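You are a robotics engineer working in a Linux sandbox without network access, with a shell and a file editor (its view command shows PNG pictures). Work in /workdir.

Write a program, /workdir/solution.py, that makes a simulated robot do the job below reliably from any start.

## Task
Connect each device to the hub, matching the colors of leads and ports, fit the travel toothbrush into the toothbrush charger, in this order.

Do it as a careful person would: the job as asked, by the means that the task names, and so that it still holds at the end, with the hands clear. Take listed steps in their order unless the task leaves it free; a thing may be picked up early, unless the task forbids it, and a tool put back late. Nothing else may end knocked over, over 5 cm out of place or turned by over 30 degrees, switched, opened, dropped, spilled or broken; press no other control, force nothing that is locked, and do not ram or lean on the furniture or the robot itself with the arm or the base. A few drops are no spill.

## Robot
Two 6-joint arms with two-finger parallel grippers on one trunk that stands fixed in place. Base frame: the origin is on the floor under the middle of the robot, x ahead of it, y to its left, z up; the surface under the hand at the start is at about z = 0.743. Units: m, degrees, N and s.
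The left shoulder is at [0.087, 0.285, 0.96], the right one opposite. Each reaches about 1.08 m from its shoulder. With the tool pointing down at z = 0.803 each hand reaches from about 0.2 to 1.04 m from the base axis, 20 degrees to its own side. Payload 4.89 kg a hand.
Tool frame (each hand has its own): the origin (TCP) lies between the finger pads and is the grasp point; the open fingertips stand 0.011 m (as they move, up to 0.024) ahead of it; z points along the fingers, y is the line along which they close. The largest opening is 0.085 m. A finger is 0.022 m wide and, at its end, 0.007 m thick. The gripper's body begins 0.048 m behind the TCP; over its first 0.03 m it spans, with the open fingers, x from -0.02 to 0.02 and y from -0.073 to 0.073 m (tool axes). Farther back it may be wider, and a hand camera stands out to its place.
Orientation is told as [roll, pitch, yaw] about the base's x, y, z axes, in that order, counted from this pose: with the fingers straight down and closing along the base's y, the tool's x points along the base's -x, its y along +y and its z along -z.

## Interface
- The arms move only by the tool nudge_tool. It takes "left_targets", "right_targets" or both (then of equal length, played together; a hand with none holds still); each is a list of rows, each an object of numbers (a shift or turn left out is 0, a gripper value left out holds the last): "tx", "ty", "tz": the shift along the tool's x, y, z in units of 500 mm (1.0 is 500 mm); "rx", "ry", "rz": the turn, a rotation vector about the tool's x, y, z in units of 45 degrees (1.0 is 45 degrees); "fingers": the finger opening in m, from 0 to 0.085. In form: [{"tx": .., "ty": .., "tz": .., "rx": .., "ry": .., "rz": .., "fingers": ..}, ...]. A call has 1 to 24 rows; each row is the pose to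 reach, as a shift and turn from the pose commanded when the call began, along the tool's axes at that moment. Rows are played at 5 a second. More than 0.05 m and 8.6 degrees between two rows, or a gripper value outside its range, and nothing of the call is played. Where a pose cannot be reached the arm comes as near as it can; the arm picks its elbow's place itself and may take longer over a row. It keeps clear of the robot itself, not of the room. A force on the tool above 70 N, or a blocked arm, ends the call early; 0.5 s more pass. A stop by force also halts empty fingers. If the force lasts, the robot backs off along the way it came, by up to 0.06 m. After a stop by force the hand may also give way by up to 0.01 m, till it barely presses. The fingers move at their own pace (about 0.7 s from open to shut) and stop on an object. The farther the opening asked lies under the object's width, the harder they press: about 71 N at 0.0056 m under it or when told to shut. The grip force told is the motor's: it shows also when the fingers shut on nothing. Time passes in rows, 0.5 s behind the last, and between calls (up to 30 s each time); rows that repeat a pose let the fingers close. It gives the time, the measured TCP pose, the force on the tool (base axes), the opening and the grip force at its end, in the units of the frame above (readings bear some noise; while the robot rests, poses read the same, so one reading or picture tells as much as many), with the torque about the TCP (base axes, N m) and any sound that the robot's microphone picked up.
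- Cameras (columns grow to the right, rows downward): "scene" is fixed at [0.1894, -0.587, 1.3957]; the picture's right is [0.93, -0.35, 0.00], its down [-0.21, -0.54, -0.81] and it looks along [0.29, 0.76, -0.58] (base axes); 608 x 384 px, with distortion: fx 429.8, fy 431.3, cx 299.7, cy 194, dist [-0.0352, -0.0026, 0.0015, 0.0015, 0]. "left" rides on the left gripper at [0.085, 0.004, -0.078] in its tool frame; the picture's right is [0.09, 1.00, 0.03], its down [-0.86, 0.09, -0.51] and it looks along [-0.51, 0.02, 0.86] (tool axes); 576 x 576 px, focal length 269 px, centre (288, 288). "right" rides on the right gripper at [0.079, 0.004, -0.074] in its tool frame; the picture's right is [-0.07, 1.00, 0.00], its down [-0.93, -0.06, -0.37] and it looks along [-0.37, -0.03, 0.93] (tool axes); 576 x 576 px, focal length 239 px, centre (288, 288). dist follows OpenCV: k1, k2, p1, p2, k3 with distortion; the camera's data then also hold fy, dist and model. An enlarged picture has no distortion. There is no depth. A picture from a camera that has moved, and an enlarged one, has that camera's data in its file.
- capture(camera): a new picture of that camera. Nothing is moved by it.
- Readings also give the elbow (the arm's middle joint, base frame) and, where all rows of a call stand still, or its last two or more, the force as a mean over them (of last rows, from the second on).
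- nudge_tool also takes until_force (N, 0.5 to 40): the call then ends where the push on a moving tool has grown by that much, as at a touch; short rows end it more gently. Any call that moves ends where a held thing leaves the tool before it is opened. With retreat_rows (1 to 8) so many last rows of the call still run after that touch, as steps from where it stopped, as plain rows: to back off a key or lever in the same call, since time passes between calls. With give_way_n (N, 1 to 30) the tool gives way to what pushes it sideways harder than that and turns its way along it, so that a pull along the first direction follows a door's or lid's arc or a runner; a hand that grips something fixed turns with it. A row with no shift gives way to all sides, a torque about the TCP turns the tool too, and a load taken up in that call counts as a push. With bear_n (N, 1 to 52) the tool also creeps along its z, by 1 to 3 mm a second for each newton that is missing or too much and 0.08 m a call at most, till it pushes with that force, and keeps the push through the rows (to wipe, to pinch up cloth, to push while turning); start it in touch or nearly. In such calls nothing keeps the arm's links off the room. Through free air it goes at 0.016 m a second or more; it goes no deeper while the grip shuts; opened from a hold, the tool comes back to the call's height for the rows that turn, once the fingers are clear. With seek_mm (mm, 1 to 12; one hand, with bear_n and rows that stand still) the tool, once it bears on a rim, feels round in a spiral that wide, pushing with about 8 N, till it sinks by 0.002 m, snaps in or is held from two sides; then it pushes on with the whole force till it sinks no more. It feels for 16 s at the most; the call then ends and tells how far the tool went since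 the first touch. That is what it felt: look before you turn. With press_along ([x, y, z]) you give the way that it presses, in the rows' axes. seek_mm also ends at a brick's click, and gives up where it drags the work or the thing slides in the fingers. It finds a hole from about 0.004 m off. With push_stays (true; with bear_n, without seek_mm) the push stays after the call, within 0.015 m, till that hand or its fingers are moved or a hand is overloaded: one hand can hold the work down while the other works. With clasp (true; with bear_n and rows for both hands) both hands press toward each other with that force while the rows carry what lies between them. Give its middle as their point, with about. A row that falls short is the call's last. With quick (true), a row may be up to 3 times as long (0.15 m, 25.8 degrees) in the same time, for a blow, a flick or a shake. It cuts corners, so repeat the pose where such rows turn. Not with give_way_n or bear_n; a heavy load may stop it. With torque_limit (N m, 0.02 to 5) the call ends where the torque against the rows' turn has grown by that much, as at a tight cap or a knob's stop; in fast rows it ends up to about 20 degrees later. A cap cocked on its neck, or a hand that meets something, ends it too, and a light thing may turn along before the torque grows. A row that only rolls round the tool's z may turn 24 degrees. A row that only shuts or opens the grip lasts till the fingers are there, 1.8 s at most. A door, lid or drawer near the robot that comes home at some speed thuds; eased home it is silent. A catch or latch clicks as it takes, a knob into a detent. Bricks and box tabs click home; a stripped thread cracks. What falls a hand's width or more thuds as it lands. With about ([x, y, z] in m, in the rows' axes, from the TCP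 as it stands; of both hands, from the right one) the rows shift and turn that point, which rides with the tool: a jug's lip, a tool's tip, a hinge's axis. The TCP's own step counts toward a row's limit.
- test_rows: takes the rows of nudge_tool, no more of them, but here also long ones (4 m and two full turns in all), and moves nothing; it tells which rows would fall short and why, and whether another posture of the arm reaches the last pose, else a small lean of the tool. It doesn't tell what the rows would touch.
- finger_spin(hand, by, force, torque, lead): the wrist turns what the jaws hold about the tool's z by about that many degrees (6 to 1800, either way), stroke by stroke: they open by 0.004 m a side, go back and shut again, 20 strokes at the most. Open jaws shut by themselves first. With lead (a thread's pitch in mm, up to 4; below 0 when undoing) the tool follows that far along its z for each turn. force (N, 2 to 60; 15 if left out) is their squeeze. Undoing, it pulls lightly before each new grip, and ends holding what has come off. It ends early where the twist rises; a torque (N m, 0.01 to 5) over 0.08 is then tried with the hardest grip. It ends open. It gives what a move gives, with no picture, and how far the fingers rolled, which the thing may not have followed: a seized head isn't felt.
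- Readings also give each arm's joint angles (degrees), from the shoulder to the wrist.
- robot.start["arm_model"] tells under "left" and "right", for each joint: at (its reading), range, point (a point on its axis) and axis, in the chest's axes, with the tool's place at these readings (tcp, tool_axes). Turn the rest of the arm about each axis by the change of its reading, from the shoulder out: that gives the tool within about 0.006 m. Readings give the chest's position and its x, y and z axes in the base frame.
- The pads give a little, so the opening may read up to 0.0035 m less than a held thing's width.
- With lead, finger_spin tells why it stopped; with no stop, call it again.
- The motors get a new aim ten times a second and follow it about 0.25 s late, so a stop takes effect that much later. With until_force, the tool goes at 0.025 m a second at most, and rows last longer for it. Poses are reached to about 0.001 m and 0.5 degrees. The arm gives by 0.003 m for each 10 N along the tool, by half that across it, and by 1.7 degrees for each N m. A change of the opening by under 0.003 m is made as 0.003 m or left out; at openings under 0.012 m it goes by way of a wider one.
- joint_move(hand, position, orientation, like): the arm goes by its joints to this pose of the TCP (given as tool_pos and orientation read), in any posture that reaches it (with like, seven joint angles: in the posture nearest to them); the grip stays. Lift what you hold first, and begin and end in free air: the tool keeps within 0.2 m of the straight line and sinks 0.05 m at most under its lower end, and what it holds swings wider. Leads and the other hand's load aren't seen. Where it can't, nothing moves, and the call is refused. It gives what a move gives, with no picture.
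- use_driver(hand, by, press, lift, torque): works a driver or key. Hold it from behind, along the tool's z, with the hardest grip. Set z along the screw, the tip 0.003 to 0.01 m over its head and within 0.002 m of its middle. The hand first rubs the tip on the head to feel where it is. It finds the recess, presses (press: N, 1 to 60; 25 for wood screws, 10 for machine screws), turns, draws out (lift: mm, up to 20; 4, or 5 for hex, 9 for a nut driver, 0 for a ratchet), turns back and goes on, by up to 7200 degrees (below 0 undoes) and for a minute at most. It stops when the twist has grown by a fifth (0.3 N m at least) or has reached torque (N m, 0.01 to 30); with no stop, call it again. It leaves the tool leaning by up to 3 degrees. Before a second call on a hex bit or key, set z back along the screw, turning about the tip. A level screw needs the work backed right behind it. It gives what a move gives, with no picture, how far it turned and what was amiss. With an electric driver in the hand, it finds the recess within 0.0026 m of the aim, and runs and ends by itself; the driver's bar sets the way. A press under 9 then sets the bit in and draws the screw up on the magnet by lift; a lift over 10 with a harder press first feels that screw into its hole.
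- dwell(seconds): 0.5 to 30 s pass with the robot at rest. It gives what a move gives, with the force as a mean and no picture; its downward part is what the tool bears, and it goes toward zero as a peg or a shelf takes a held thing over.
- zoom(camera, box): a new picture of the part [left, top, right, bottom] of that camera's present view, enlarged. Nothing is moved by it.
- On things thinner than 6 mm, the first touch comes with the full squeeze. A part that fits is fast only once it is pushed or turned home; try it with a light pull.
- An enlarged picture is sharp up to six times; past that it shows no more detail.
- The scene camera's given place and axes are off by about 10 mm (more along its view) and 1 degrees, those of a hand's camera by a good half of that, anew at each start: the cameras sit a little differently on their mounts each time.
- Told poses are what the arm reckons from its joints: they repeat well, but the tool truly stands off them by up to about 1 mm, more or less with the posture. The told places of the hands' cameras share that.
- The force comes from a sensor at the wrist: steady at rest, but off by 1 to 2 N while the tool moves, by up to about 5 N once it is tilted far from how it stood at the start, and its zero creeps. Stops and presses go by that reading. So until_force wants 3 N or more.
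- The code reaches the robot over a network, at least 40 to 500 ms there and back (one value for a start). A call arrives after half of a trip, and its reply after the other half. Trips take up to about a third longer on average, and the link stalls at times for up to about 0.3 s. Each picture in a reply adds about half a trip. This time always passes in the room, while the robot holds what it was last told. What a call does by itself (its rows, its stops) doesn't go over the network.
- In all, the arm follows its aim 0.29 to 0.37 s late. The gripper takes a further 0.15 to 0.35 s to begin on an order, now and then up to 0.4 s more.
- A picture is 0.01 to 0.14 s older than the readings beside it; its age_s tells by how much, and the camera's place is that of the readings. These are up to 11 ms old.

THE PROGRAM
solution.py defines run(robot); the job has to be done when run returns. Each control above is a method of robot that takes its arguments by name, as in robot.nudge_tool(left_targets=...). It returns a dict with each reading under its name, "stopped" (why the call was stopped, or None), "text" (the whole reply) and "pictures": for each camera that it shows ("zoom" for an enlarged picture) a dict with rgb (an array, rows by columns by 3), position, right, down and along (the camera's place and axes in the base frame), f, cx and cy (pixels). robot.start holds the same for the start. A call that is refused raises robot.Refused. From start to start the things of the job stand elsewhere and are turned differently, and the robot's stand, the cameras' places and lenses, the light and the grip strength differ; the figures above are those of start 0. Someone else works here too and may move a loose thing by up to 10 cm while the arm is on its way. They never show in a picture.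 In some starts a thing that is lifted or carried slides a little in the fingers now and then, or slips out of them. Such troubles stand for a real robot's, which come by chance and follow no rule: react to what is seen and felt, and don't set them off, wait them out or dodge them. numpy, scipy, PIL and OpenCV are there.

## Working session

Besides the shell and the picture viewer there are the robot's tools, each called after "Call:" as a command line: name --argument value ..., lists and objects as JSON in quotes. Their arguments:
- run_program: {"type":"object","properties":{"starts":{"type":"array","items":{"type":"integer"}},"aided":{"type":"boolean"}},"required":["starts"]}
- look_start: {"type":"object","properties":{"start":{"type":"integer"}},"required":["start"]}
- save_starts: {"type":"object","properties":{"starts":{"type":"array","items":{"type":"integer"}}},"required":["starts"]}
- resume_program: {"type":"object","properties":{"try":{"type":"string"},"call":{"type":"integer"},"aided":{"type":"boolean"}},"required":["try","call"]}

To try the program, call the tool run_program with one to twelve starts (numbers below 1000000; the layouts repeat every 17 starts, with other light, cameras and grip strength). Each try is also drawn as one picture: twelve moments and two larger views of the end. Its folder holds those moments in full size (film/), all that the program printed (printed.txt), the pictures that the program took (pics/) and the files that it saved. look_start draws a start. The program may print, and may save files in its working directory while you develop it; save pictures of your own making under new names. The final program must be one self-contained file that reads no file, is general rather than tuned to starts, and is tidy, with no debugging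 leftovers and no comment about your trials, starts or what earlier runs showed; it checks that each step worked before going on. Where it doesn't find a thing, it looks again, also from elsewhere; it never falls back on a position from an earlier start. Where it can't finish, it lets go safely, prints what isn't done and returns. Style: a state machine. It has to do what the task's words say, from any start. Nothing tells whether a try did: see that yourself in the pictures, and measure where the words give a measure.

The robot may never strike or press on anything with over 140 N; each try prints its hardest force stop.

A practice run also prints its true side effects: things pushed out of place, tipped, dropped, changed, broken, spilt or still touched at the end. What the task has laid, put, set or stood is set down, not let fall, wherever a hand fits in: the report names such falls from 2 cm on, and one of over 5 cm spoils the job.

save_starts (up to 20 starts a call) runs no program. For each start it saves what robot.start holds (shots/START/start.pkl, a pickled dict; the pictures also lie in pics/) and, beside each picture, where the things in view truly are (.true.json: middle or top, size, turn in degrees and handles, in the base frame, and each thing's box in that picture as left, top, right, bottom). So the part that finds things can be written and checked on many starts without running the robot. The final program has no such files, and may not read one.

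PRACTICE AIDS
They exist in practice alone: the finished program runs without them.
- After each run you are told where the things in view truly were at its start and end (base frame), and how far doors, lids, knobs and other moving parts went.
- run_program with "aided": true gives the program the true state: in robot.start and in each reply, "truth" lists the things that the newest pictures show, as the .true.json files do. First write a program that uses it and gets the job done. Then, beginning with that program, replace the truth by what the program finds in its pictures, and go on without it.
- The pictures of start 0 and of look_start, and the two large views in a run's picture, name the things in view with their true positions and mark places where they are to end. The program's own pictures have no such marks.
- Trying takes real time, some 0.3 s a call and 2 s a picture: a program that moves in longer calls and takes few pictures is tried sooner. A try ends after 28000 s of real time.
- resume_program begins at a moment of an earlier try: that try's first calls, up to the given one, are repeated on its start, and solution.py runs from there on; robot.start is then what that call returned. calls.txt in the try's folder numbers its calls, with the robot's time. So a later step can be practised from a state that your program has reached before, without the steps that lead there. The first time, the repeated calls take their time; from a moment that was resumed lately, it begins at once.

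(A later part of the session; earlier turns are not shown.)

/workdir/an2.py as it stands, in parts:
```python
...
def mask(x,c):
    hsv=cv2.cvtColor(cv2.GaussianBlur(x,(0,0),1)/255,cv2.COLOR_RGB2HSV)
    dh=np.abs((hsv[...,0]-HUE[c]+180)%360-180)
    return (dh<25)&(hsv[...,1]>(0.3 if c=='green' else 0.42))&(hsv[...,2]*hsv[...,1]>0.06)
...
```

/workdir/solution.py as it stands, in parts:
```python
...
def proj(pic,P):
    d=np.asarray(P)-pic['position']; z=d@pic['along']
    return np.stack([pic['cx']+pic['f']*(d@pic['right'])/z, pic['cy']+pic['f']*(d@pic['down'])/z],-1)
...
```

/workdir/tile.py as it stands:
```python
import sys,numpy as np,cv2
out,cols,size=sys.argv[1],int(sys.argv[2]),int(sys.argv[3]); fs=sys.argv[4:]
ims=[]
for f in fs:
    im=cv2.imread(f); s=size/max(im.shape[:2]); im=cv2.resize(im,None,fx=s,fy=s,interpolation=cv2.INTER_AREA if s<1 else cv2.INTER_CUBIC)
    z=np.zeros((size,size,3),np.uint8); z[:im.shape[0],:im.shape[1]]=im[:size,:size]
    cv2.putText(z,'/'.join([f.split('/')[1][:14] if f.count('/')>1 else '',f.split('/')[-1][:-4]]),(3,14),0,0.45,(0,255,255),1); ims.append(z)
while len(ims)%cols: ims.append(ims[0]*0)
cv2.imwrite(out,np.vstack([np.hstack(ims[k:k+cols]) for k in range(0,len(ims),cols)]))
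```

View /workdir/v/t.png

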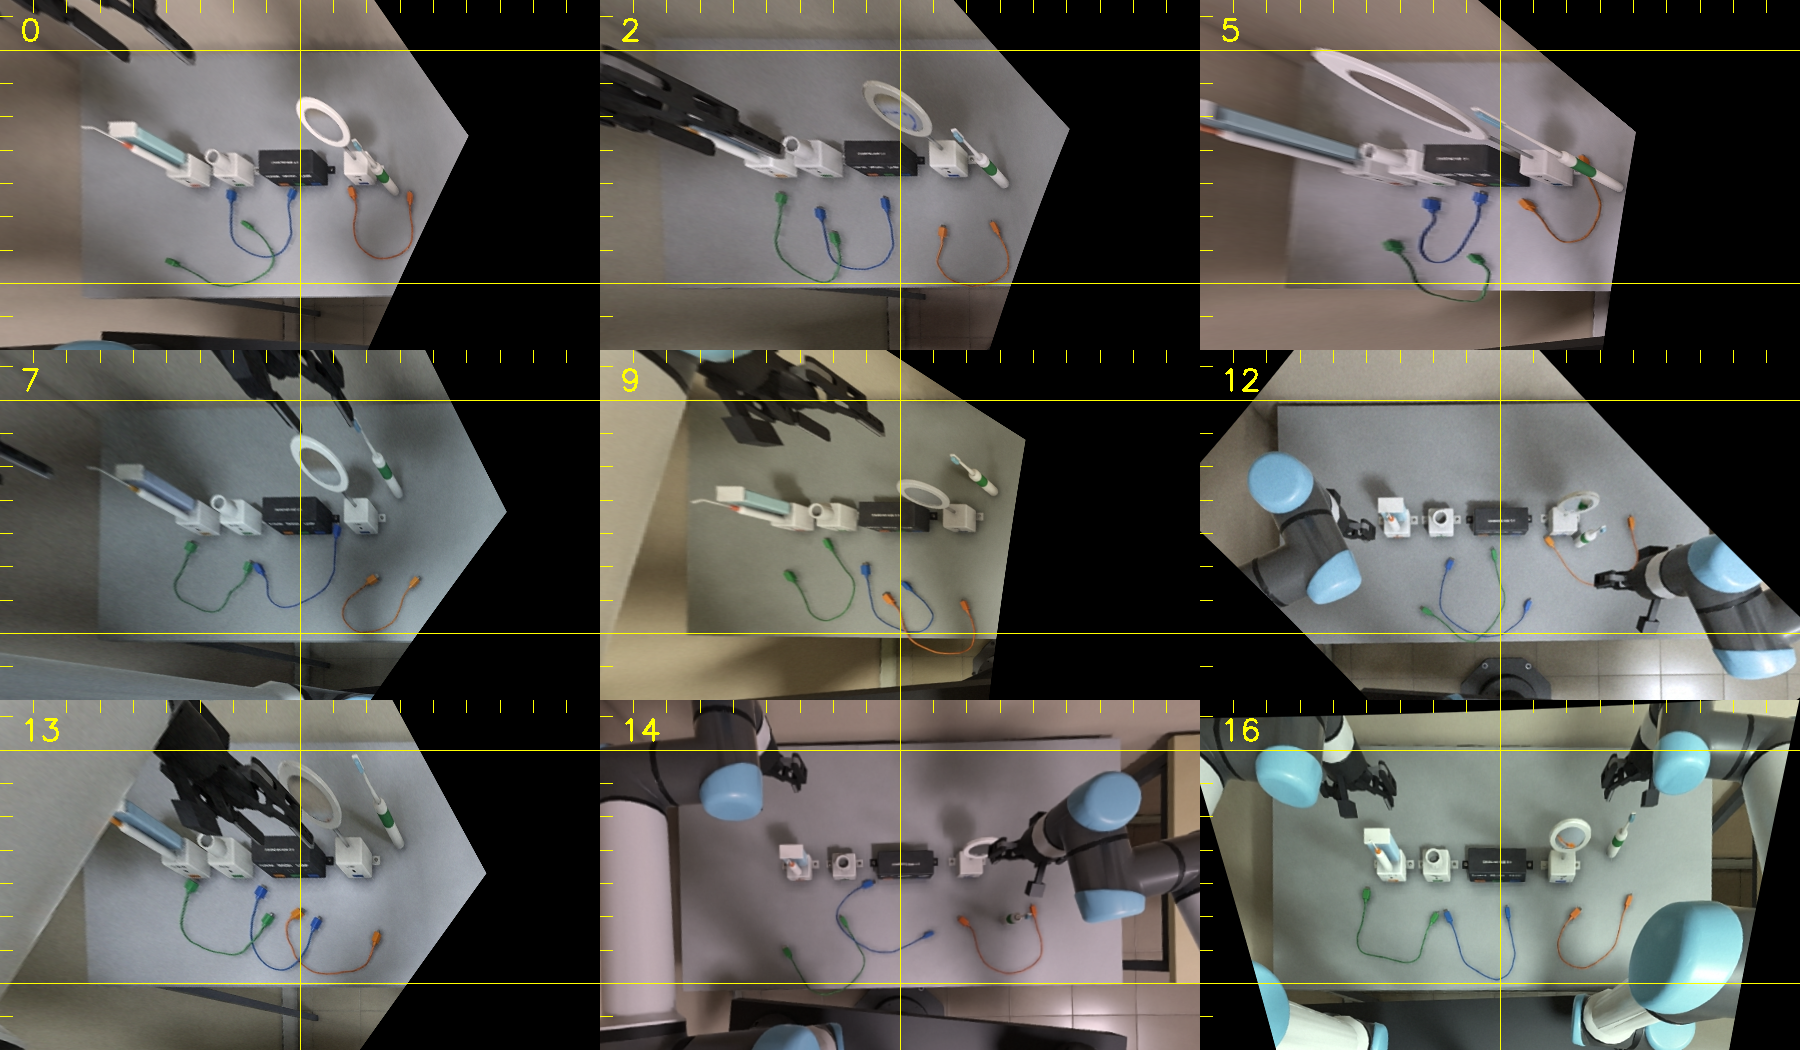

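```bash
mkdir -p /workdir/src; cd /workdir/src; cat > 1_base.py <<'E'
"""Wire three devices to a charging hub by colour, then stand the toothbrush in its charger.

Poses are 4x4 matrices in the base frame with x ahead, y to the left and z up; lengths are in
metres and angles in degrees. A hand's z points from its fingers to its wrist and its x away
from its camera. A plug's x points to its nose, a port's x into its device. The "row" frame
lies on the table, under the middle of the hub's front face.
"""
import functools
import itertools
from collections import Counter
from dataclasses import dataclass, field, replace
from enum import Enum, auto

import cv2
import numpy as np
from scipy import ndimage
from scipy.spatial import cKDTree
from scipy.spatial.transform import Rotation
from scipy.special import expit

# Hue and least saturation of each lead colour.
COLOURS = {"orange": (24, 0.36), "green": (132, 0.22), "blue": (219, 0.33)}
FLAT, ROUND = KINDS = ("flat", "round")

# Nominal sizes; the scale of each thing is measured.
STRIPE_SIZE = (0.030, 0.007)
STRIPE_HEIGHT = 0.0105
PORT_ABOVE_STRIPE = 0.0152
HUB_PORT_PITCH = 0.050
PLUG_LENGTH = 0.028
PLUG_HEIGHT = 0.013
PLUG_WIDTH = {FLAT: 0.017, ROUND: 0.013}
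PLUG_NOSE = 0.010
PLUG_TAIL = 0.024
BRUSH_RADIUS = 0.014
BRUSH_HANDLE = 0.100
BRUSH_LENGTH = 0.175
BRUSH_BAND = (0.052, 0.083)
BRUSH_COLOUR = "green"
CUP_DEPTH_IN_DEVICE = 0.035
CUP_FLOOR, CUP_RIM = 0.048, 0.071
CUP_RADII = (0.0155, 0.021)

# Rough table height in the base frame, and the table's extent in the row frame.
TABLE_GUESS = 0.743
TABLE_FRONT, TABLE_BACK, TABLE_SIDE = -0.31, 0.39, 0.64
# With its grasp point this high above the table, a hand passes over everything.
SAFE_HEIGHT = 0.26

X, Y, Z = np.eye(3)


class Setback(Exception):
    """A step did not work out; the job recovers and looks again."""


# --------------------------------------------------------------------------------- geometry

def frame(origin=(0, 0, 0), yaw=0.0, lean=0.0, roll=0.0):
    """A pose, or an array of poses; a positive lean lifts the x axis."""
    origin = np.asarray(origin, float)
    _, roll, lean, yaw = np.broadcast_arrays(origin[..., 0], roll, lean, yaw)
    euler = np.stack([roll, -lean, yaw], -1).reshape(-1, 3)
    pose = np.zeros(yaw.shape + (4, 4))
    turn = Rotation.from_euler("xyz", euler, degrees=True).as_matrix()
    pose[..., :3, :3] = turn.reshape(yaw.shape + (3, 3))
    pose[..., :3, 3] = origin
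    pose[..., 3, 3] = 1
    return pose


def angles(pose):
    """Yaw, lean and roll of a pose."""
    lean = np.arcsin(np.clip(pose[2, 0], -1, 1))
    return np.degrees([np.arctan2(pose[1, 0], pose[0, 0]), lean,
                       np.arctan2(pose[2, 1], pose[2, 2])])


def small_motion(values):
    """The pose made of a shift and a rotation vector in degrees."""
    pose = np.eye(4)
    pose[:3, :3] = cv2.Rodrigues(np.radians(np.asarray(values[3:6], float)))[0]
    pose[:3, 3] = values[:3]
    return pose


def shifted(pose, shift):
    moved = pose.copy()
    moved[..., :3, 3] += shift
    return moved


def at_height(pose, z):
    return shifted(pose, Z * (z - pose[2, 3]))


def inverse(pose):
    return np.linalg.inv(pose)


def place(pose):
    return pose[..., :3, 3]


def to_world(pose, points):
    return np.asarray(points) @ pose[:3, :3].T + pose[:3, 3]


def to_local(pose, points):
    return (np.asarray(points) - pose[:3, 3]) @ pose[:3, :3]


def length(vectors):
    return np.linalg.norm(vectors, axis=-1)


def unit(vectors):
    return vectors / np.maximum(length(vectors), 1e-12)[..., None]


def direction(yaw):
    yaw = np.radians(yaw)
    return np.stack([np.cos(yaw), np.sin(yaw), 0 * yaw], -1)


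def bearing(vectors):
    return np.degrees(np.arctan2(vectors[..., 1], vectors[..., 0]))


def wrap(angle):
    return (angle + 180) % 360 - 180


def lattice(xs, ys, zs):
    """All points with these coordinates; axes with a single value are dropped."""
    return np.squeeze(np.stack(np.meshgrid(xs, ys, zs, indexing="ij"), -1)).astype(float)


def resample(line, count):
    """So many evenly spaced points along a polyline."""
    along = np.r_[0, np.cumsum(length(np.diff(line, axis=0)))]
    stations = np.linspace(0, along[-1], count)
    return np.stack([np.interp(stations, along, column) for column in line.T], -1)


class Box:
    """A solid box between two corners of a frame."""

    def __init__(self, pose, low, high, scale=1.0):
        low, high = np.multiply(low, scale), np.multiply(high, scale)
        self.pose = pose @ frame((low + high) / 2)
        self.half = (high - low) / 2

    def corners(self):
        return to_world(self.pose, lattice(*[(-h, h) for h in self.half]).reshape(-1, 3))

    def distance(self, points):
        excess = np.abs(to_local(self.pose, points)) - self.half
        return length(np.maximum(excess, 0)) + np.minimum(excess.max(-1), 0)

    def hides(self, points, eye):
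        start = to_local(self.pose, points)
        ray = to_local(self.pose, eye) - start + 1e-12
        cuts = np.sort([(-self.half - start) / ray, (self.half - start) / ray], axis=0)
        return np.maximum(cuts[0].max(-1), 0) < np.minimum(cuts[1].min(-1), 1)


def hidden(boxes, points, eye):
    covered = np.zeros(np.shape(points)[:-1], bool)
    for box in boxes:
        covered |= box.hides(points, eye)
    return covered


E
cat > 2_vision.py <<'E'
# ----------------------------------------------------------------------------------- vision

def camera_pose(picture):
    pose = np.eye(4)
    pose[:3] = np.stack([picture[key] for key in ("right", "down", "along", "position")], 1)
    return pose


def white_balanced(rgb):
    """The picture, scaled so that its near-grey parts become grey."""
    image = rgb.astype(np.float32)
    samples = image[::4, ::4].reshape(-1, 3)
    samples = samples[(samples.min(1) > 35) & (samples.max(1) < 250)]
    gain = np.ones(3, np.float32)
    for limit in (0.3, 0.18, 0.1):
        tinted = samples * gain
        grey = samples[np.ptp(tinted, axis=1) < limit * tinted.max(1)]
        if len(grey) > 100:
            gain = 1 / np.median(grey / grey.mean(1, keepdims=True), 0)
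    return image * gain


def lookup(image, pixels):
    """Values of an image at (column, row) places; zero outside it."""
    rows_and_columns = [pixels[..., 1], pixels[..., 0]]
    return ndimage.map_coordinates(np.asarray(image, np.float32), rows_and_columns, order=1)


class View:
    """A picture from a hand's camera, with where each lead colour shows in it."""

    def __init__(self, hand, picture):
        self.hand = hand
        self.told = camera_pose(picture)
        self.focal = picture["f"]
        self.centre = np.array([picture["cx"], picture["cy"]]) - 0.5
        self.rgb = cv2.GaussianBlur(white_balanced(picture["rgb"]), (0, 0), 0.8)
        self.grey = self.rgb.mean(2)
        red, green, blue = np.moveaxis(self.rgb, 2, 0)
        chroma = red - (green + blue) / 2 + 0.866j * (green - blue)
        self.tint, self.mask = {}, {}
        for colour, (hue, saturation) in COLOURS.items():
            turned = chroma * np.exp(-1j * np.radians(hue))
            tint = np.maximum(turned.real - 0.8 * np.abs(turned.imag), 0).astype(np.float32)
            self.tint[colour] = tint
            self.mask[colour] = tint > 0.8 * saturation * self.rgb.max(2) + 5

    @property
    def pose(self):
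        return shifted(self.told @ self.hand.mount_error, self.hand.bias)

    @property
    def eye(self):
        return place(self.pose)

    def project(self, points, pose=None):
        local = to_local(self.pose if pose is None else pose, points)
        return self.centre + self.focal * local[..., :2] / np.maximum(local[..., 2:], 1e-3)

    def rays(self, pixels):
        flat = (np.asarray(pixels, float) - self.centre) / self.focal
        return unit(np.concatenate([flat, np.ones_like(flat[..., :1])], -1) @ self.pose[:3, :3].T)

    def pixel_size(self, point):
        return max(to_local(self.pose, point)[2], 0.02) / self.focal

    def frames(self, pixels, border=0):
        size = np.array(self.grey.shape[::-1])
        return np.all((pixels >= border) & (pixels <= size - 1 - border), axis=-1)

    def sample(self, image, points):
        return lookup(image, self.project(points))

    def paint(self, solids, grow=0):
        """Mask of the pixels covered by convex solids, each given by its points."""
        canvas = np.zeros(self.grey.shape, np.uint8)
        for points in solids:
            pixels = np.clip(self.project(points), -2e4, 2e4).round().astype(np.int32)
            cv2.fillConvexPoly(canvas, cv2.convexHull(pixels), 1)
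        return cv2.dilate(canvas, disc(grow)) > 0


def disc(radius):
    size = 2 * int(round(radius)) + 1
    return cv2.getStructuringElement(cv2.MORPH_ELLIPSE, (size, size))


def silhouette(points, eye):
    """Those points of a convex solid that outline it as seen from the eye, in order."""
    along = unit(points.mean(0) - eye)
    across = np.linalg.svd(along[None])[2][1:]
    flat = (points - eye) @ across.T / ((points - eye) @ along)[:, None]
    return points[cv2.convexHull((1e3 * flat).astype(np.float32), returnPoints=False).ravel()]


class Stripes:
    """The colour stripes on a front face, by their sideways places."""

    def __init__(self, places):
        self.places = places

    def outlines(self, eye):
        corners = np.array([(0, -1, -1), (0, 1, -1), (0, 1, 1), (0, -1, 1)]) * (0, *STRIPE_SIZE)
        return [(colour, corners / 2 + Y * y) for colour, y in self.places.items()]


class PlugShape:
    """The coloured part of a plug: a rounded body, a strain relief and the start of the cord."""

    def __init__(self, colour, kind):
        self.colour, self.kind = colour, kind
        radius = 0.002
        half = np.array([PLUG_LENGTH, PLUG_WIDTH[kind], PLUG_HEIGHT]) / 2 - radius
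        rounding = unit(lattice(*[(0, 1, 2)] * 3).reshape(-1, 3)[1:]) * radius
        signs = lattice(*[(-1, 1)] * 3).reshape(-1, 1, 3)
        ring = np.roll(direction(np.arange(0, 360, 15)), 1, axis=1)
        self.solids = [
            (signs * (half + rounding)).reshape(-1, 3),
            np.vstack([ring * 0.0044 - X * PLUG_LENGTH / 2, ring * 0.0027 - X * PLUG_TAIL]),
        ]
        self.stub = np.vstack([ring * 0.002 - X * PLUG_TAIL, ring * 0.0035 - X * 0.034])

    def outlines(self, eye):
        found = [(self.colour, silhouette(solid, eye)) for solid in self.solids]
        return found + [(None, silhouette(self.stub, eye))]


class BandShape:
    """The coloured band of the toothbrush, whose z runs from its foot to its head."""

    def outlines(self, eye):
        spread = np.degrees(np.arccos(min(BRUSH_RADIUS / max(length(eye[:2]), 1e-6), 0.99)))
        arc = BRUSH_RADIUS * direction(bearing(eye) + np.linspace(-spread, spread, 19))
        return [(BRUSH_COLOUR, np.vstack([arc + Z * BRUSH_BAND[0], arc[::-1] + Z * BRUSH_BAND[1]]))]


@dataclass
class Body:
    """A shape at a pose; support is the share of its outline that the pictures confirmed."""
    shape: object
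    pose: np.ndarray
    scale: float = 1.0
    support: float = 0.0

    def point(self, local):
        return to_world(self.pose, np.multiply(local, self.scale))


@dataclass
class Sighting:
    """Points of a shape and the picture edges, by place and normal, on which they should lie."""
    view: View
    points: np.ndarray
    pixels: np.ndarray
    normals: np.ndarray


def outline_samples(body, view, screens):
    """For each outline of a body: its colour, visible points on it, their pixels and normals."""
    outlines = body.shape.outlines(to_local(body.pose, view.eye) / body.scale)
    polygons = [view.project(body.point(loop)).astype(np.float32) for _, loop in outlines]
    for (colour, loop), polygon in zip(outlines, polygons):
        if colour is None:
            continue
        points = resample(np.vstack([loop, loop[:1]]), 1 + int(
            length(loop - np.roll(loop, 1, 0)).sum() / 0.0012))[:-1]
        pixels = view.project(body.point(points))
        tangents = unit(np.roll(pixels, -1, 0) - np.roll(pixels, 1, 0))
        normals = tangents[:, ::-1] * (1, -1) * np.sign(cv2.contourArea(polygon, oriented=True))
        keep = view.frames(pixels, 4) & ~hidden(screens, body.point(points), view.eye)
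        for other in polygons:
            if other is not polygon:
                keep &= [cv2.pointPolygonTest(other, tuple(p), True) < -2 for p in pixels]
        if keep.any():
            yield colour, points[keep], pixels[keep], normals[keep]


def edge_offsets(view, colour, pixels, normals, reach):
    """How far along each normal the colour ends, in pixels; NaN where it does not."""
    steps = np.arange(-np.ceil(reach) - 4, np.ceil(reach) + 4.1, 0.5)
    probes = pixels[:, None] + steps[:, None] * normals[:, None]
    inside = lookup(view.mask[colour], probes) > 0.5
    ends = inside[:, :-1] & ~inside[:, 1:] & (np.abs(steps[:-1]) <= reach + 1)
    nearest = np.where(ends, np.abs(steps[:-1]), np.inf).argmin(1)
    window = np.clip(nearest[:, None] + np.arange(-7, 6), 0, len(steps) - 1)
    tint = np.take_along_axis(lookup(view.tint[colour], probes), window, 1)
    fall = np.maximum(-np.diff(tint, axis=1), 0) ** 2 + 1e-9
    offsets = (fall * (steps[window[:, :-1]] + 0.25)).sum(1) / fall.sum(1)
    return np.where(ends.any(1), offsets, np.nan)


def sight_edges(body, views, reach, screens=()):
    """Edges found within reach of a body's outline, and the share that lies right on it."""
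    sightings, agreement = [], [np.zeros(1)]
    for view in views:
        size = view.pixel_size(place(body.pose))
        for colour, points, pixels, normals in outline_samples(body, view, screens):
            offsets = edge_offsets(view, colour, pixels, normals, reach / size)
            found = np.isfinite(offsets)
            edges = pixels + offsets[:, None] * normals
            sightings.append(Sighting(view, points[found], edges[found], normals[found]))
            tolerance = max(0.0007 / size, 1.5)
            agreement.append(np.nan_to_num(np.exp(-(offsets / tolerance) ** 2)))
    return sightings, float(np.concatenate(agreement).mean())


def varied(body, change):
    return replace(body, pose=body.pose @ small_motion(change), scale=body.scale * (1 + change[6]))


def adjust(body, sightings, spread, softness, change=None):
    """Robust least squares for the change of a body that explains the sightings.

    spread is the prior's deviation for shift (3), turn (3) and scale; six more values let the
    camera's place and turn on its mount change as well.
    """
    spread = np.asarray(spread, float)
    sizes = [s.view.pixel_size(place(body.pose)) / softness for s in sightings]
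    poses = [s.view.pose for s in sightings]

    def misses(values):
        values = values * spread
        moved = varied(body, values)
        mount = small_motion(values[7:]) if len(values) > 7 else np.eye(4)
        return np.concatenate([np.zeros(1)] + [
            size * ((s.view.project(moved.point(s.points), pose @ mount) - s.pixels)
                    * s.normals).sum(1)
            for s, pose, size in zip(sightings, poses, sizes)])

    identity = np.eye(len(spread))
    values = np.zeros(len(spread)) if change is None else change / spread
    for _ in range(2):
        miss = misses(values)
        slope = np.stack([(misses(values + 1e-3 * e) - miss) / 1e-3 for e in identity], 1)
        step = np.zeros(len(spread))
        for _ in range(8):
            weighted = slope.T * 0.5 / (1 + (miss + slope @ step) ** 2)
            step = -np.linalg.solve(weighted @ slope + identity, weighted @ miss + values)
        values = values + step
    return values * spread


def fit(body, views, spread, reaches=(0.005, 0.003, 0.0015, 0.001), screens=()):
    """Move a body until its outline lies on the colour edges in the views."""
    change, fitted = None, body
    for reach in reaches:
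        sightings, _ = sight_edges(fitted, views, reach, screens)
        change = adjust(body, sightings, spread, reach / 5, change)
        fitted = varied(body, change)
    return replace(fitted, support=sight_edges(fitted, views, 0.0015, screens)[1])


def best_supported(bodies):
    return max(bodies, key=lambda body: body.support)


E
cat > 3_hand.py <<'E'
# ------------------------------------------------------------------------------------ hands

TOOL_AXES = np.array([-1, 1, -1])
FULLY_OPEN = 0.085
PAD_HALF_WIDTH = 0.011
FAST, SLOW, CREEP = 0.04, 0.015, 0.002


def finger_reach(opening):
    """How far the fingertips stand beyond the grasp point."""
    return 0.024 - 0.013 * (opening / FULLY_OPEN) ** 3


def balls(start, end, count, radius):
    """A line of spheres, as rows of x, y, z and radius."""
    return np.c_[np.linspace(start, end, count), np.full(count, radius)]


def gripper_spheres(opening):
    """Spheres that fill the gripper and wrist, in the hand's frame."""
    half, tip, share = opening / 2, -finger_reach(opening), opening / FULLY_OPEN
    quarter = np.vstack([
        balls((0.0077, half + 0.0033, tip + 0.0033), (0.0077, half + 0.0033, tip + 0.036), 6, 0.0034),
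        balls((0.002, half + 0.0033, tip + 0.0033), (0.002, half + 0.0033, tip + 0.0033), 1, 0.0034),
        balls((0.002, half + 0.008, tip + 0.012), (0.002, half + 0.008, tip + 0.036), 4, 0.006),
        balls((0.005, half + 0.009, tip + 0.046), (0.005, half + 0.018, tip + 0.048), 2, 0.009),
        balls((0.005, half + 0.026, tip + 0.05), (0.005, 0.058 + 0.005 * share, 0.066 + 0.02 * share),
              5, 0.010),
        balls((0.009, half + 0.007, tip + 0.064), (0.009, 0.013, 0.07), 3, 0.011),
        balls((0, 0.015, 0.068), (0, 0.022, 0.09), 2, 0.023),
        balls((0.024, 0.006, 0.112), (0.006, 0.024, 0.112), 2, 0.018),
    ])
    mirrored = [quarter * (x, y, 1, 1) for x in (-1, 1) for y in (-1, 1)]
    return np.vstack(mirrored + [
        balls((0, 0, 0.135), (0, 0, 0.27), 5, 0.046),
        balls((0.044, -0.008, 0.092), (0.044, 0.008, 0.092), 2, 0.017),
        balls((0.044, -0.008, 0.11), (0.044, 0.008, 0.11), 2, 0.017),
    ])


class Linkage:
    """Closed-form model of an arm in its elbow-up posture."""

    def __init__(self, model, chest):
        points = np.array(model["point"]) + chest
        side = np.array(model["axis"][1])
        tcp, tool = np.array(model["tcp"]) + chest, np.array(model["tool_axes"])[2]
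        self.base = points[0]
        self.hand_length = (tcp - points[5]) @ tool
        wrist = tcp - self.hand_length * tool
        self.offset = (wrist - self.base) @ side
        joints = np.array([points[1], points[3], points[4], wrist])
        self.upper, self.fore, self.wrist_length = length(np.cross(np.diff(joints, axis=0), side))

    def heading(self, poses):
        """Bearing of the plane in which the arm folds."""
        out = (place(poses) + self.hand_length * poses[..., :3, 2] - self.base)[..., :2]
        return bearing(out) - np.degrees(np.arcsin(np.clip(self.offset / length(out), -1, 1)))

    def solve(self, poses):
        """For hand poses: whether each is reached, its wrist twist, and spheres along the arm."""
        ahead, up = poses[:, :3, 0], poses[:, :3, 2]
        wrist = place(poses) + self.hand_length * up
        side = direction(self.heading(poses) + 90)
        link = unit(np.cross(side, up))
        bend = wrist - self.wrist_length * link
        cuff = bend - self.offset * side
        span = length(cuff - self.base)
        twist = np.degrees(np.arctan2((np.cross(link, ahead) * up).sum(1), (link * ahead).sum(1)))
        reached = ((span > 0.15) & (span < 0.985 * (self.upper + self.fore))
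                   & (length((wrist - self.base)[:, :2]) > abs(self.offset) + 0.025)
                   & (np.abs((side * up).sum(1)) < 0.94) & (np.abs(twist) < 166))
        out = unit(cuff - self.base)
        along = (span ** 2 + self.upper ** 2 - self.fore ** 2) / (2 * span)
        rise = np.sqrt(np.maximum(self.upper ** 2 - along ** 2, 0))
        elbow = self.base + out * along[:, None] + np.cross(out, side) * rise[:, None]
        centres = np.concatenate([np.linspace(wrist, bend - 0.02 * link, 4),
                                  np.linspace(bend, cuff - 0.15 * self.offset * side, 4),
                                  np.linspace(cuff, elbow, 8)])
        return reached, twist, np.moveaxis(centres, 0, 1)


class Hand:
    """One arm with its gripper and camera."""
    ARM_RADIUS = 0.055

    def __init__(self, robot, side):
        self.robot, self.side = robot, side
        self.outward = 1 if side == "left" else -1
        self.linkage = Linkage(robot.start["arm_model"][side], robot.start["chest position"])
        # Found by calibration: the arm's offset against the other, and the camera's on its mount.
        self.bias = np.zeros(3)
        self.mount_error = np.eye(4)
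        self.reply = robot.start
        picture = robot.start["pictures"][side]
        self.told_mount = inverse(self.pose) @ camera_pose(picture)
        self.focal, self.size = picture["f"], picture["rgb"].shape[0]

    @property
    def pose(self):
        roll, pitch, yaw = self.reply[self.side + "_orientation"]
        return frame(self.reply[self.side + "_tool_pos"] + self.bias, yaw, -pitch, roll)

    @property
    def opening(self):
        return min(max(self.reply[self.side + "_grip_width"], 0.0), FULLY_OPEN)

    @property
    def force(self):
        return np.array(self.reply[self.side + "_ft_force"])

    @property
    def mount(self):
        return self.told_mount @ self.mount_error

    def heard(self, *sounds):
        lines = [line for line in self.reply["text"].splitlines() if line.startswith("heard")]
        return any(sound in line for line in lines for sound in sounds)

    def spheres(self, opening):
        camera = to_world(self.mount, -0.02 * Z)
        return np.vstack([gripper_spheres(opening), balls(camera, camera, 1, 0.03),
                          balls(camera, (-0.035, 0, 0.12), 4, 0.012)])

    def pads(self):
        """The finger pads as they stand now."""
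        half, tip = self.opening / 2, -finger_reach(self.opening)
        return [Box(self.pose, (-PAD_HALF_WIDTH, y, tip), (PAD_HALF_WIDTH, y + 0.007, tip + 0.04))
                for y in (half + 0.0003, -half - 0.0073)]

    def with_eye_at(self, eye, yaw, lean, roll=0.0):
        """The pose that puts the camera at a place."""
        pose = frame(eye, yaw, lean, roll)
        return shifted(pose, -pose[..., :3, :3] @ place(self.mount))

    def path(self, waypoints, step):
        """Poses at most a step apart along straight lines, within the wrist's range of twist."""
        corners = []
        for pose in waypoints:
            yaw, lean, roll = angles(pose)
            heading = self.linkage.heading(pose)
            corners.append(np.r_[place(pose), heading + wrap(yaw - heading), lean, roll])
        legs = []
        for start, end in zip(corners, corners[1:]):
            turn = min(7.0, 400 * step)
            count = max(length((end - start)[:3]) / step, np.abs(end - start)[3:].sum() / turn, 1)
            legs += [np.linspace(start, end, int(np.ceil(count)) + 1)[1:], end[None]]
        values = np.vstack(legs)
        return frame(values[:, :3], *values[:, 3:].T)

    def play(self, motions, fingers=None, **options):
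        """Run rows, given as poses in the hand's own frame; False if the call was stopped."""
        rows = []
        for motion in motions:
            turn = Rotation.from_matrix(motion[:3, :3]).as_rotvec(degrees=True)
            values = np.r_[place(motion) * TOOL_AXES / 0.5, turn * TOOL_AXES / 45]
            rows.append(dict(zip(("tx", "ty", "tz", "rx", "ry", "rz"), values.tolist())))
            if fingers is not None:
                rows[-1]["fingers"] = float(fingers)
        self.reply = self.robot.nudge_tool(**{self.side + "_targets": rows}, **options)
        return not self.reply["stopped"]

    def move(self, goals, step=FAST, fingers=None, **options):
        """Move through poses; False if a call was stopped on the way."""
        poses = self.path([self.pose, *goals], step)
        for chunk in np.array_split(poses, np.ceil(len(poses) / 23)):
            if not self.play(inverse(self.pose) @ [*chunk, chunk[-1]], fingers, **options):
                return False
        return True

    def go(self, goals, step=FAST, fingers=None, **options):
        """Move through poses and insist on arriving."""
        if not self.move(goals, step, fingers, **options):
            raise Setback(f"the {self.side} hand was {self.reply['stopped']}")
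        if length(place(self.pose) - place(goals[-1])) > 0.01:
            raise Setback(f"the {self.side} hand fell short of its goal")

    def grip(self, opening):
        self.play([np.eye(4)] * 2, opening)

    def capture(self):
        return View(self, self.robot.capture(camera=self.side)["pictures"][self.side])

    def zoom(self, target, radius):
        """An enlarged view of what lies within a radius of the target."""
        local = to_local(self.pose @ self.mount, target)
        scale = self.focal / max(local[2], 0.02)
        half = int(np.clip(radius * scale, self.size / 12, self.size / 2))
        middle = np.clip(self.size / 2 + scale * local[:2], half, self.size - half).astype(int)
        box = np.r_[middle - half, middle + half].tolist()
        return View(self, self.robot.zoom(camera=self.side, box=box)["pictures"]["zoom"])


E
```

```text
(no output)
```

```bash
cd /workdir && ls -la && cat src/1_base.py
```

```text
total 88
drwxr-xr-x  8 agent agent 4096 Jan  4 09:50 .
drwxr-xr-x 22 root  root  4096 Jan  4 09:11 ..
-rw-r--r--  1 agent agent 1177 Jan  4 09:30 an1.py
-rw-r--r--  1 agent agent 4266 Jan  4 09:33 an2.py
-rw-r--r--  1 agent agent 1903 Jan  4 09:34 an3.py
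-rw-r--r--  1 agent agent 1518 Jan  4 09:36 an4.py
-rw-r--r--  1 agent agent 1280 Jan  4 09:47 an5.py
-rw-r--r--  1 agent agent  630 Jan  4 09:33 cal.pkl
-rw-r--r--  1 agent agent 2815 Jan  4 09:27 lib0.py
-rw-r--r--  1 agent agent  905 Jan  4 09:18 mont.py
-rw-r--r--  1 agent agent  851 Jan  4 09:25 mont2.py
drwxr-xr-x  2 agent agent 4096 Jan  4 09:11 pics
drwxr-xr-x  9 agent agent 4096 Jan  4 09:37 runs
drwxr-xr-x 37 agent agent 4096 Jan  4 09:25 shots
-rw-r--r--  1 agent agent 5585 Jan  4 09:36 solution.py
drwxr-xr-x  2 agent agent 4096 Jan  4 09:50 src
drwxr-xr-x  3 agent agent 4096 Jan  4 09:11 start0
-rw-r--r--  1 agent agent  619 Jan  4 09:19 tile.py
drwxr-xr-x  2 agent agent 4096 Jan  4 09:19 v
"""Wire three devices to a charging hub by colour, then stand the toothbrush in its charger.

Poses are 4x4 matrices in the base frame with x ahead, y to the left and z up; lengths are in
metres and angles in degrees. A hand's z points from its fingers to its wrist and its x away
from its camera. A plug's x points to its nose, a port's x into its device. The "row" frame
lies on the table, under the middle of the hub's front face.
"""
import functools
import itertools
from collections import Counter
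from dataclasses import dataclass, field, replace
from enum import Enum, auto

import cv2
import numpy as np
from scipy import ndimage
from scipy.spatial import cKDTree
from scipy.spatial.transform import Rotation
from scipy.special import expit

# Hue and least saturation of each lead colour.
COLOURS = {"orange": (24, 0.36), "green": (132, 0.22), "blue": (219, 0.33)}
FLAT, ROUND = KINDS = ("flat", "round")

# Nominal sizes; the scale of each thing is measured.
STRIPE_SIZE = (0.030, 0.007)
STRIPE_HEIGHT = 0.0105
PORT_ABOVE_STRIPE = 0.0152
HUB_PORT_PITCH = 0.050
PLUG_LENGTH = 0.028
PLUG_HEIGHT = 0.013
PLUG_WIDTH = {FLAT: 0.017, ROUND: 0.013}
PLUG_NOSE = 0.010
PLUG_TAIL = 0.024
BRUSH_RADIUS = 0.014
BRUSH_HANDLE = 0.100
BRUSH_LENGTH = 0.175
BRUSH_BAND = (0.052, 0.083)
BRUSH_COLOUR = "green"
CUP_DEPTH_IN_DEVICE = 0.035
CUP_FLOOR, CUP_RIM = 0.048, 0.071
CUP_RADII = (0.0155, 0.021)

# Rough table height in the base frame, and the table's extent in the row frame.
TABLE_GUESS = 0.743
TABLE_FRONT, TABLE_BACK, TABLE_SIDE = -0.31, 0.39, 0.64
# With its grasp point this high above the table, a hand passes over everything.
SAFE_HEIGHT = 0.26

X, Y, Z = np.eye(3)


class Setback(Exception):
    """A step did not work out; the job recovers and looks again."""


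# --------------------------------------------------------------------------------- geometry

def frame(origin=(0, 0, 0), yaw=0.0, lean=0.0, roll=0.0):
    """A pose, or an array of poses; a positive lean lifts the x axis."""
    origin = np.asarray(origin, float)
    _, roll, lean, yaw = np.broadcast_arrays(origin[..., 0], roll, lean, yaw)
    euler = np.stack([roll, -lean, yaw], -1).reshape(-1, 3)
    pose = np.zeros(yaw.shape + (4, 4))
    turn = Rotation.from_euler("xyz", euler, degrees=True).as_matrix()
    pose[..., :3, :3] = turn.reshape(yaw.shape + (3, 3))
    pose[..., :3, 3] = origin
    pose[..., 3, 3] = 1
    return pose


def angles(pose):
    """Yaw, lean and roll of a pose."""
    lean = np.arcsin(np.clip(pose[2, 0], -1, 1))
    return np.degrees([np.arctan2(pose[1, 0], pose[0, 0]), lean,
                       np.arctan2(pose[2, 1], pose[2, 2])])


def small_motion(values):
    """The pose made of a shift and a rotation vector in degrees."""
    pose = np.eye(4)
    pose[:3, :3] = cv2.Rodrigues(np.radians(np.asarray(values[3:6], float)))[0]
    pose[:3, 3] = values[:3]
    return pose


def shifted(pose, shift):
    moved = pose.copy()
    moved[..., :3, 3] += shift
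    return moved


def at_height(pose, z):
    return shifted(pose, Z * (z - pose[2, 3]))


def inverse(pose):
    return np.linalg.inv(pose)


def place(pose):
    return pose[..., :3, 3]


def to_world(pose, points):
    return np.asarray(points) @ pose[:3, :3].T + pose[:3, 3]


def to_local(pose, points):
    return (np.asarray(points) - pose[:3, 3]) @ pose[:3, :3]


def length(vectors):
    return np.linalg.norm(vectors, axis=-1)


def unit(vectors):
    return vectors / np.maximum(length(vectors), 1e-12)[..., None]


def direction(yaw):
    yaw = np.radians(yaw)
    return np.stack([np.cos(yaw), np.sin(yaw), 0 * yaw], -1)


def bearing(vectors):
    return np.degrees(np.arctan2(vectors[..., 1], vectors[..., 0]))


def wrap(angle):
    return (angle + 180) % 360 - 180


def lattice(xs, ys, zs):
    """All points with these coordinates; axes with a single value are dropped."""
    return np.squeeze(np.stack(np.meshgrid(xs, ys, zs, indexing="ij"), -1)).astype(float)


def resample(line, count):
    """So many evenly spaced points along a polyline."""
    along = np.r_[0, np.cumsum(length(np.diff(line, axis=0)))]
    stations = np.linspace(0, along[-1], count)
    return np.stack([np.interp(stations, along, column) for column in line.T], -1)


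class Box:
    """A solid box between two corners of a frame."""

    def __init__(self, pose, low, high, scale=1.0):
        low, high = np.multiply(low, scale), np.multiply(high, scale)
        self.pose = pose @ frame((low + high) / 2)
        self.half = (high - low) / 2

    def corners(self):
        return to_world(self.pose, lattice(*[(-h, h) for h in self.half]).reshape(-1, 3))

    def distance(self, points):
        excess = np.abs(to_local(self.pose, points)) - self.half
        return length(np.maximum(excess, 0)) + np.minimum(excess.max(-1), 0)

    def hides(self, points, eye):
        start = to_local(self.pose, points)
        ray = to_local(self.pose, eye) - start + 1e-12
        cuts = np.sort([(-self.half - start) / ray, (self.half - start) / ray], axis=0)
        return np.maximum(cuts[0].max(-1), 0) < np.minimum(cuts[1].min(-1), 1)


def hidden(boxes, points, eye):
    covered = np.zeros(np.shape(points)[:-1], bool)
    for box in boxes:
        covered |= box.hides(points, eye)
    return covered
```

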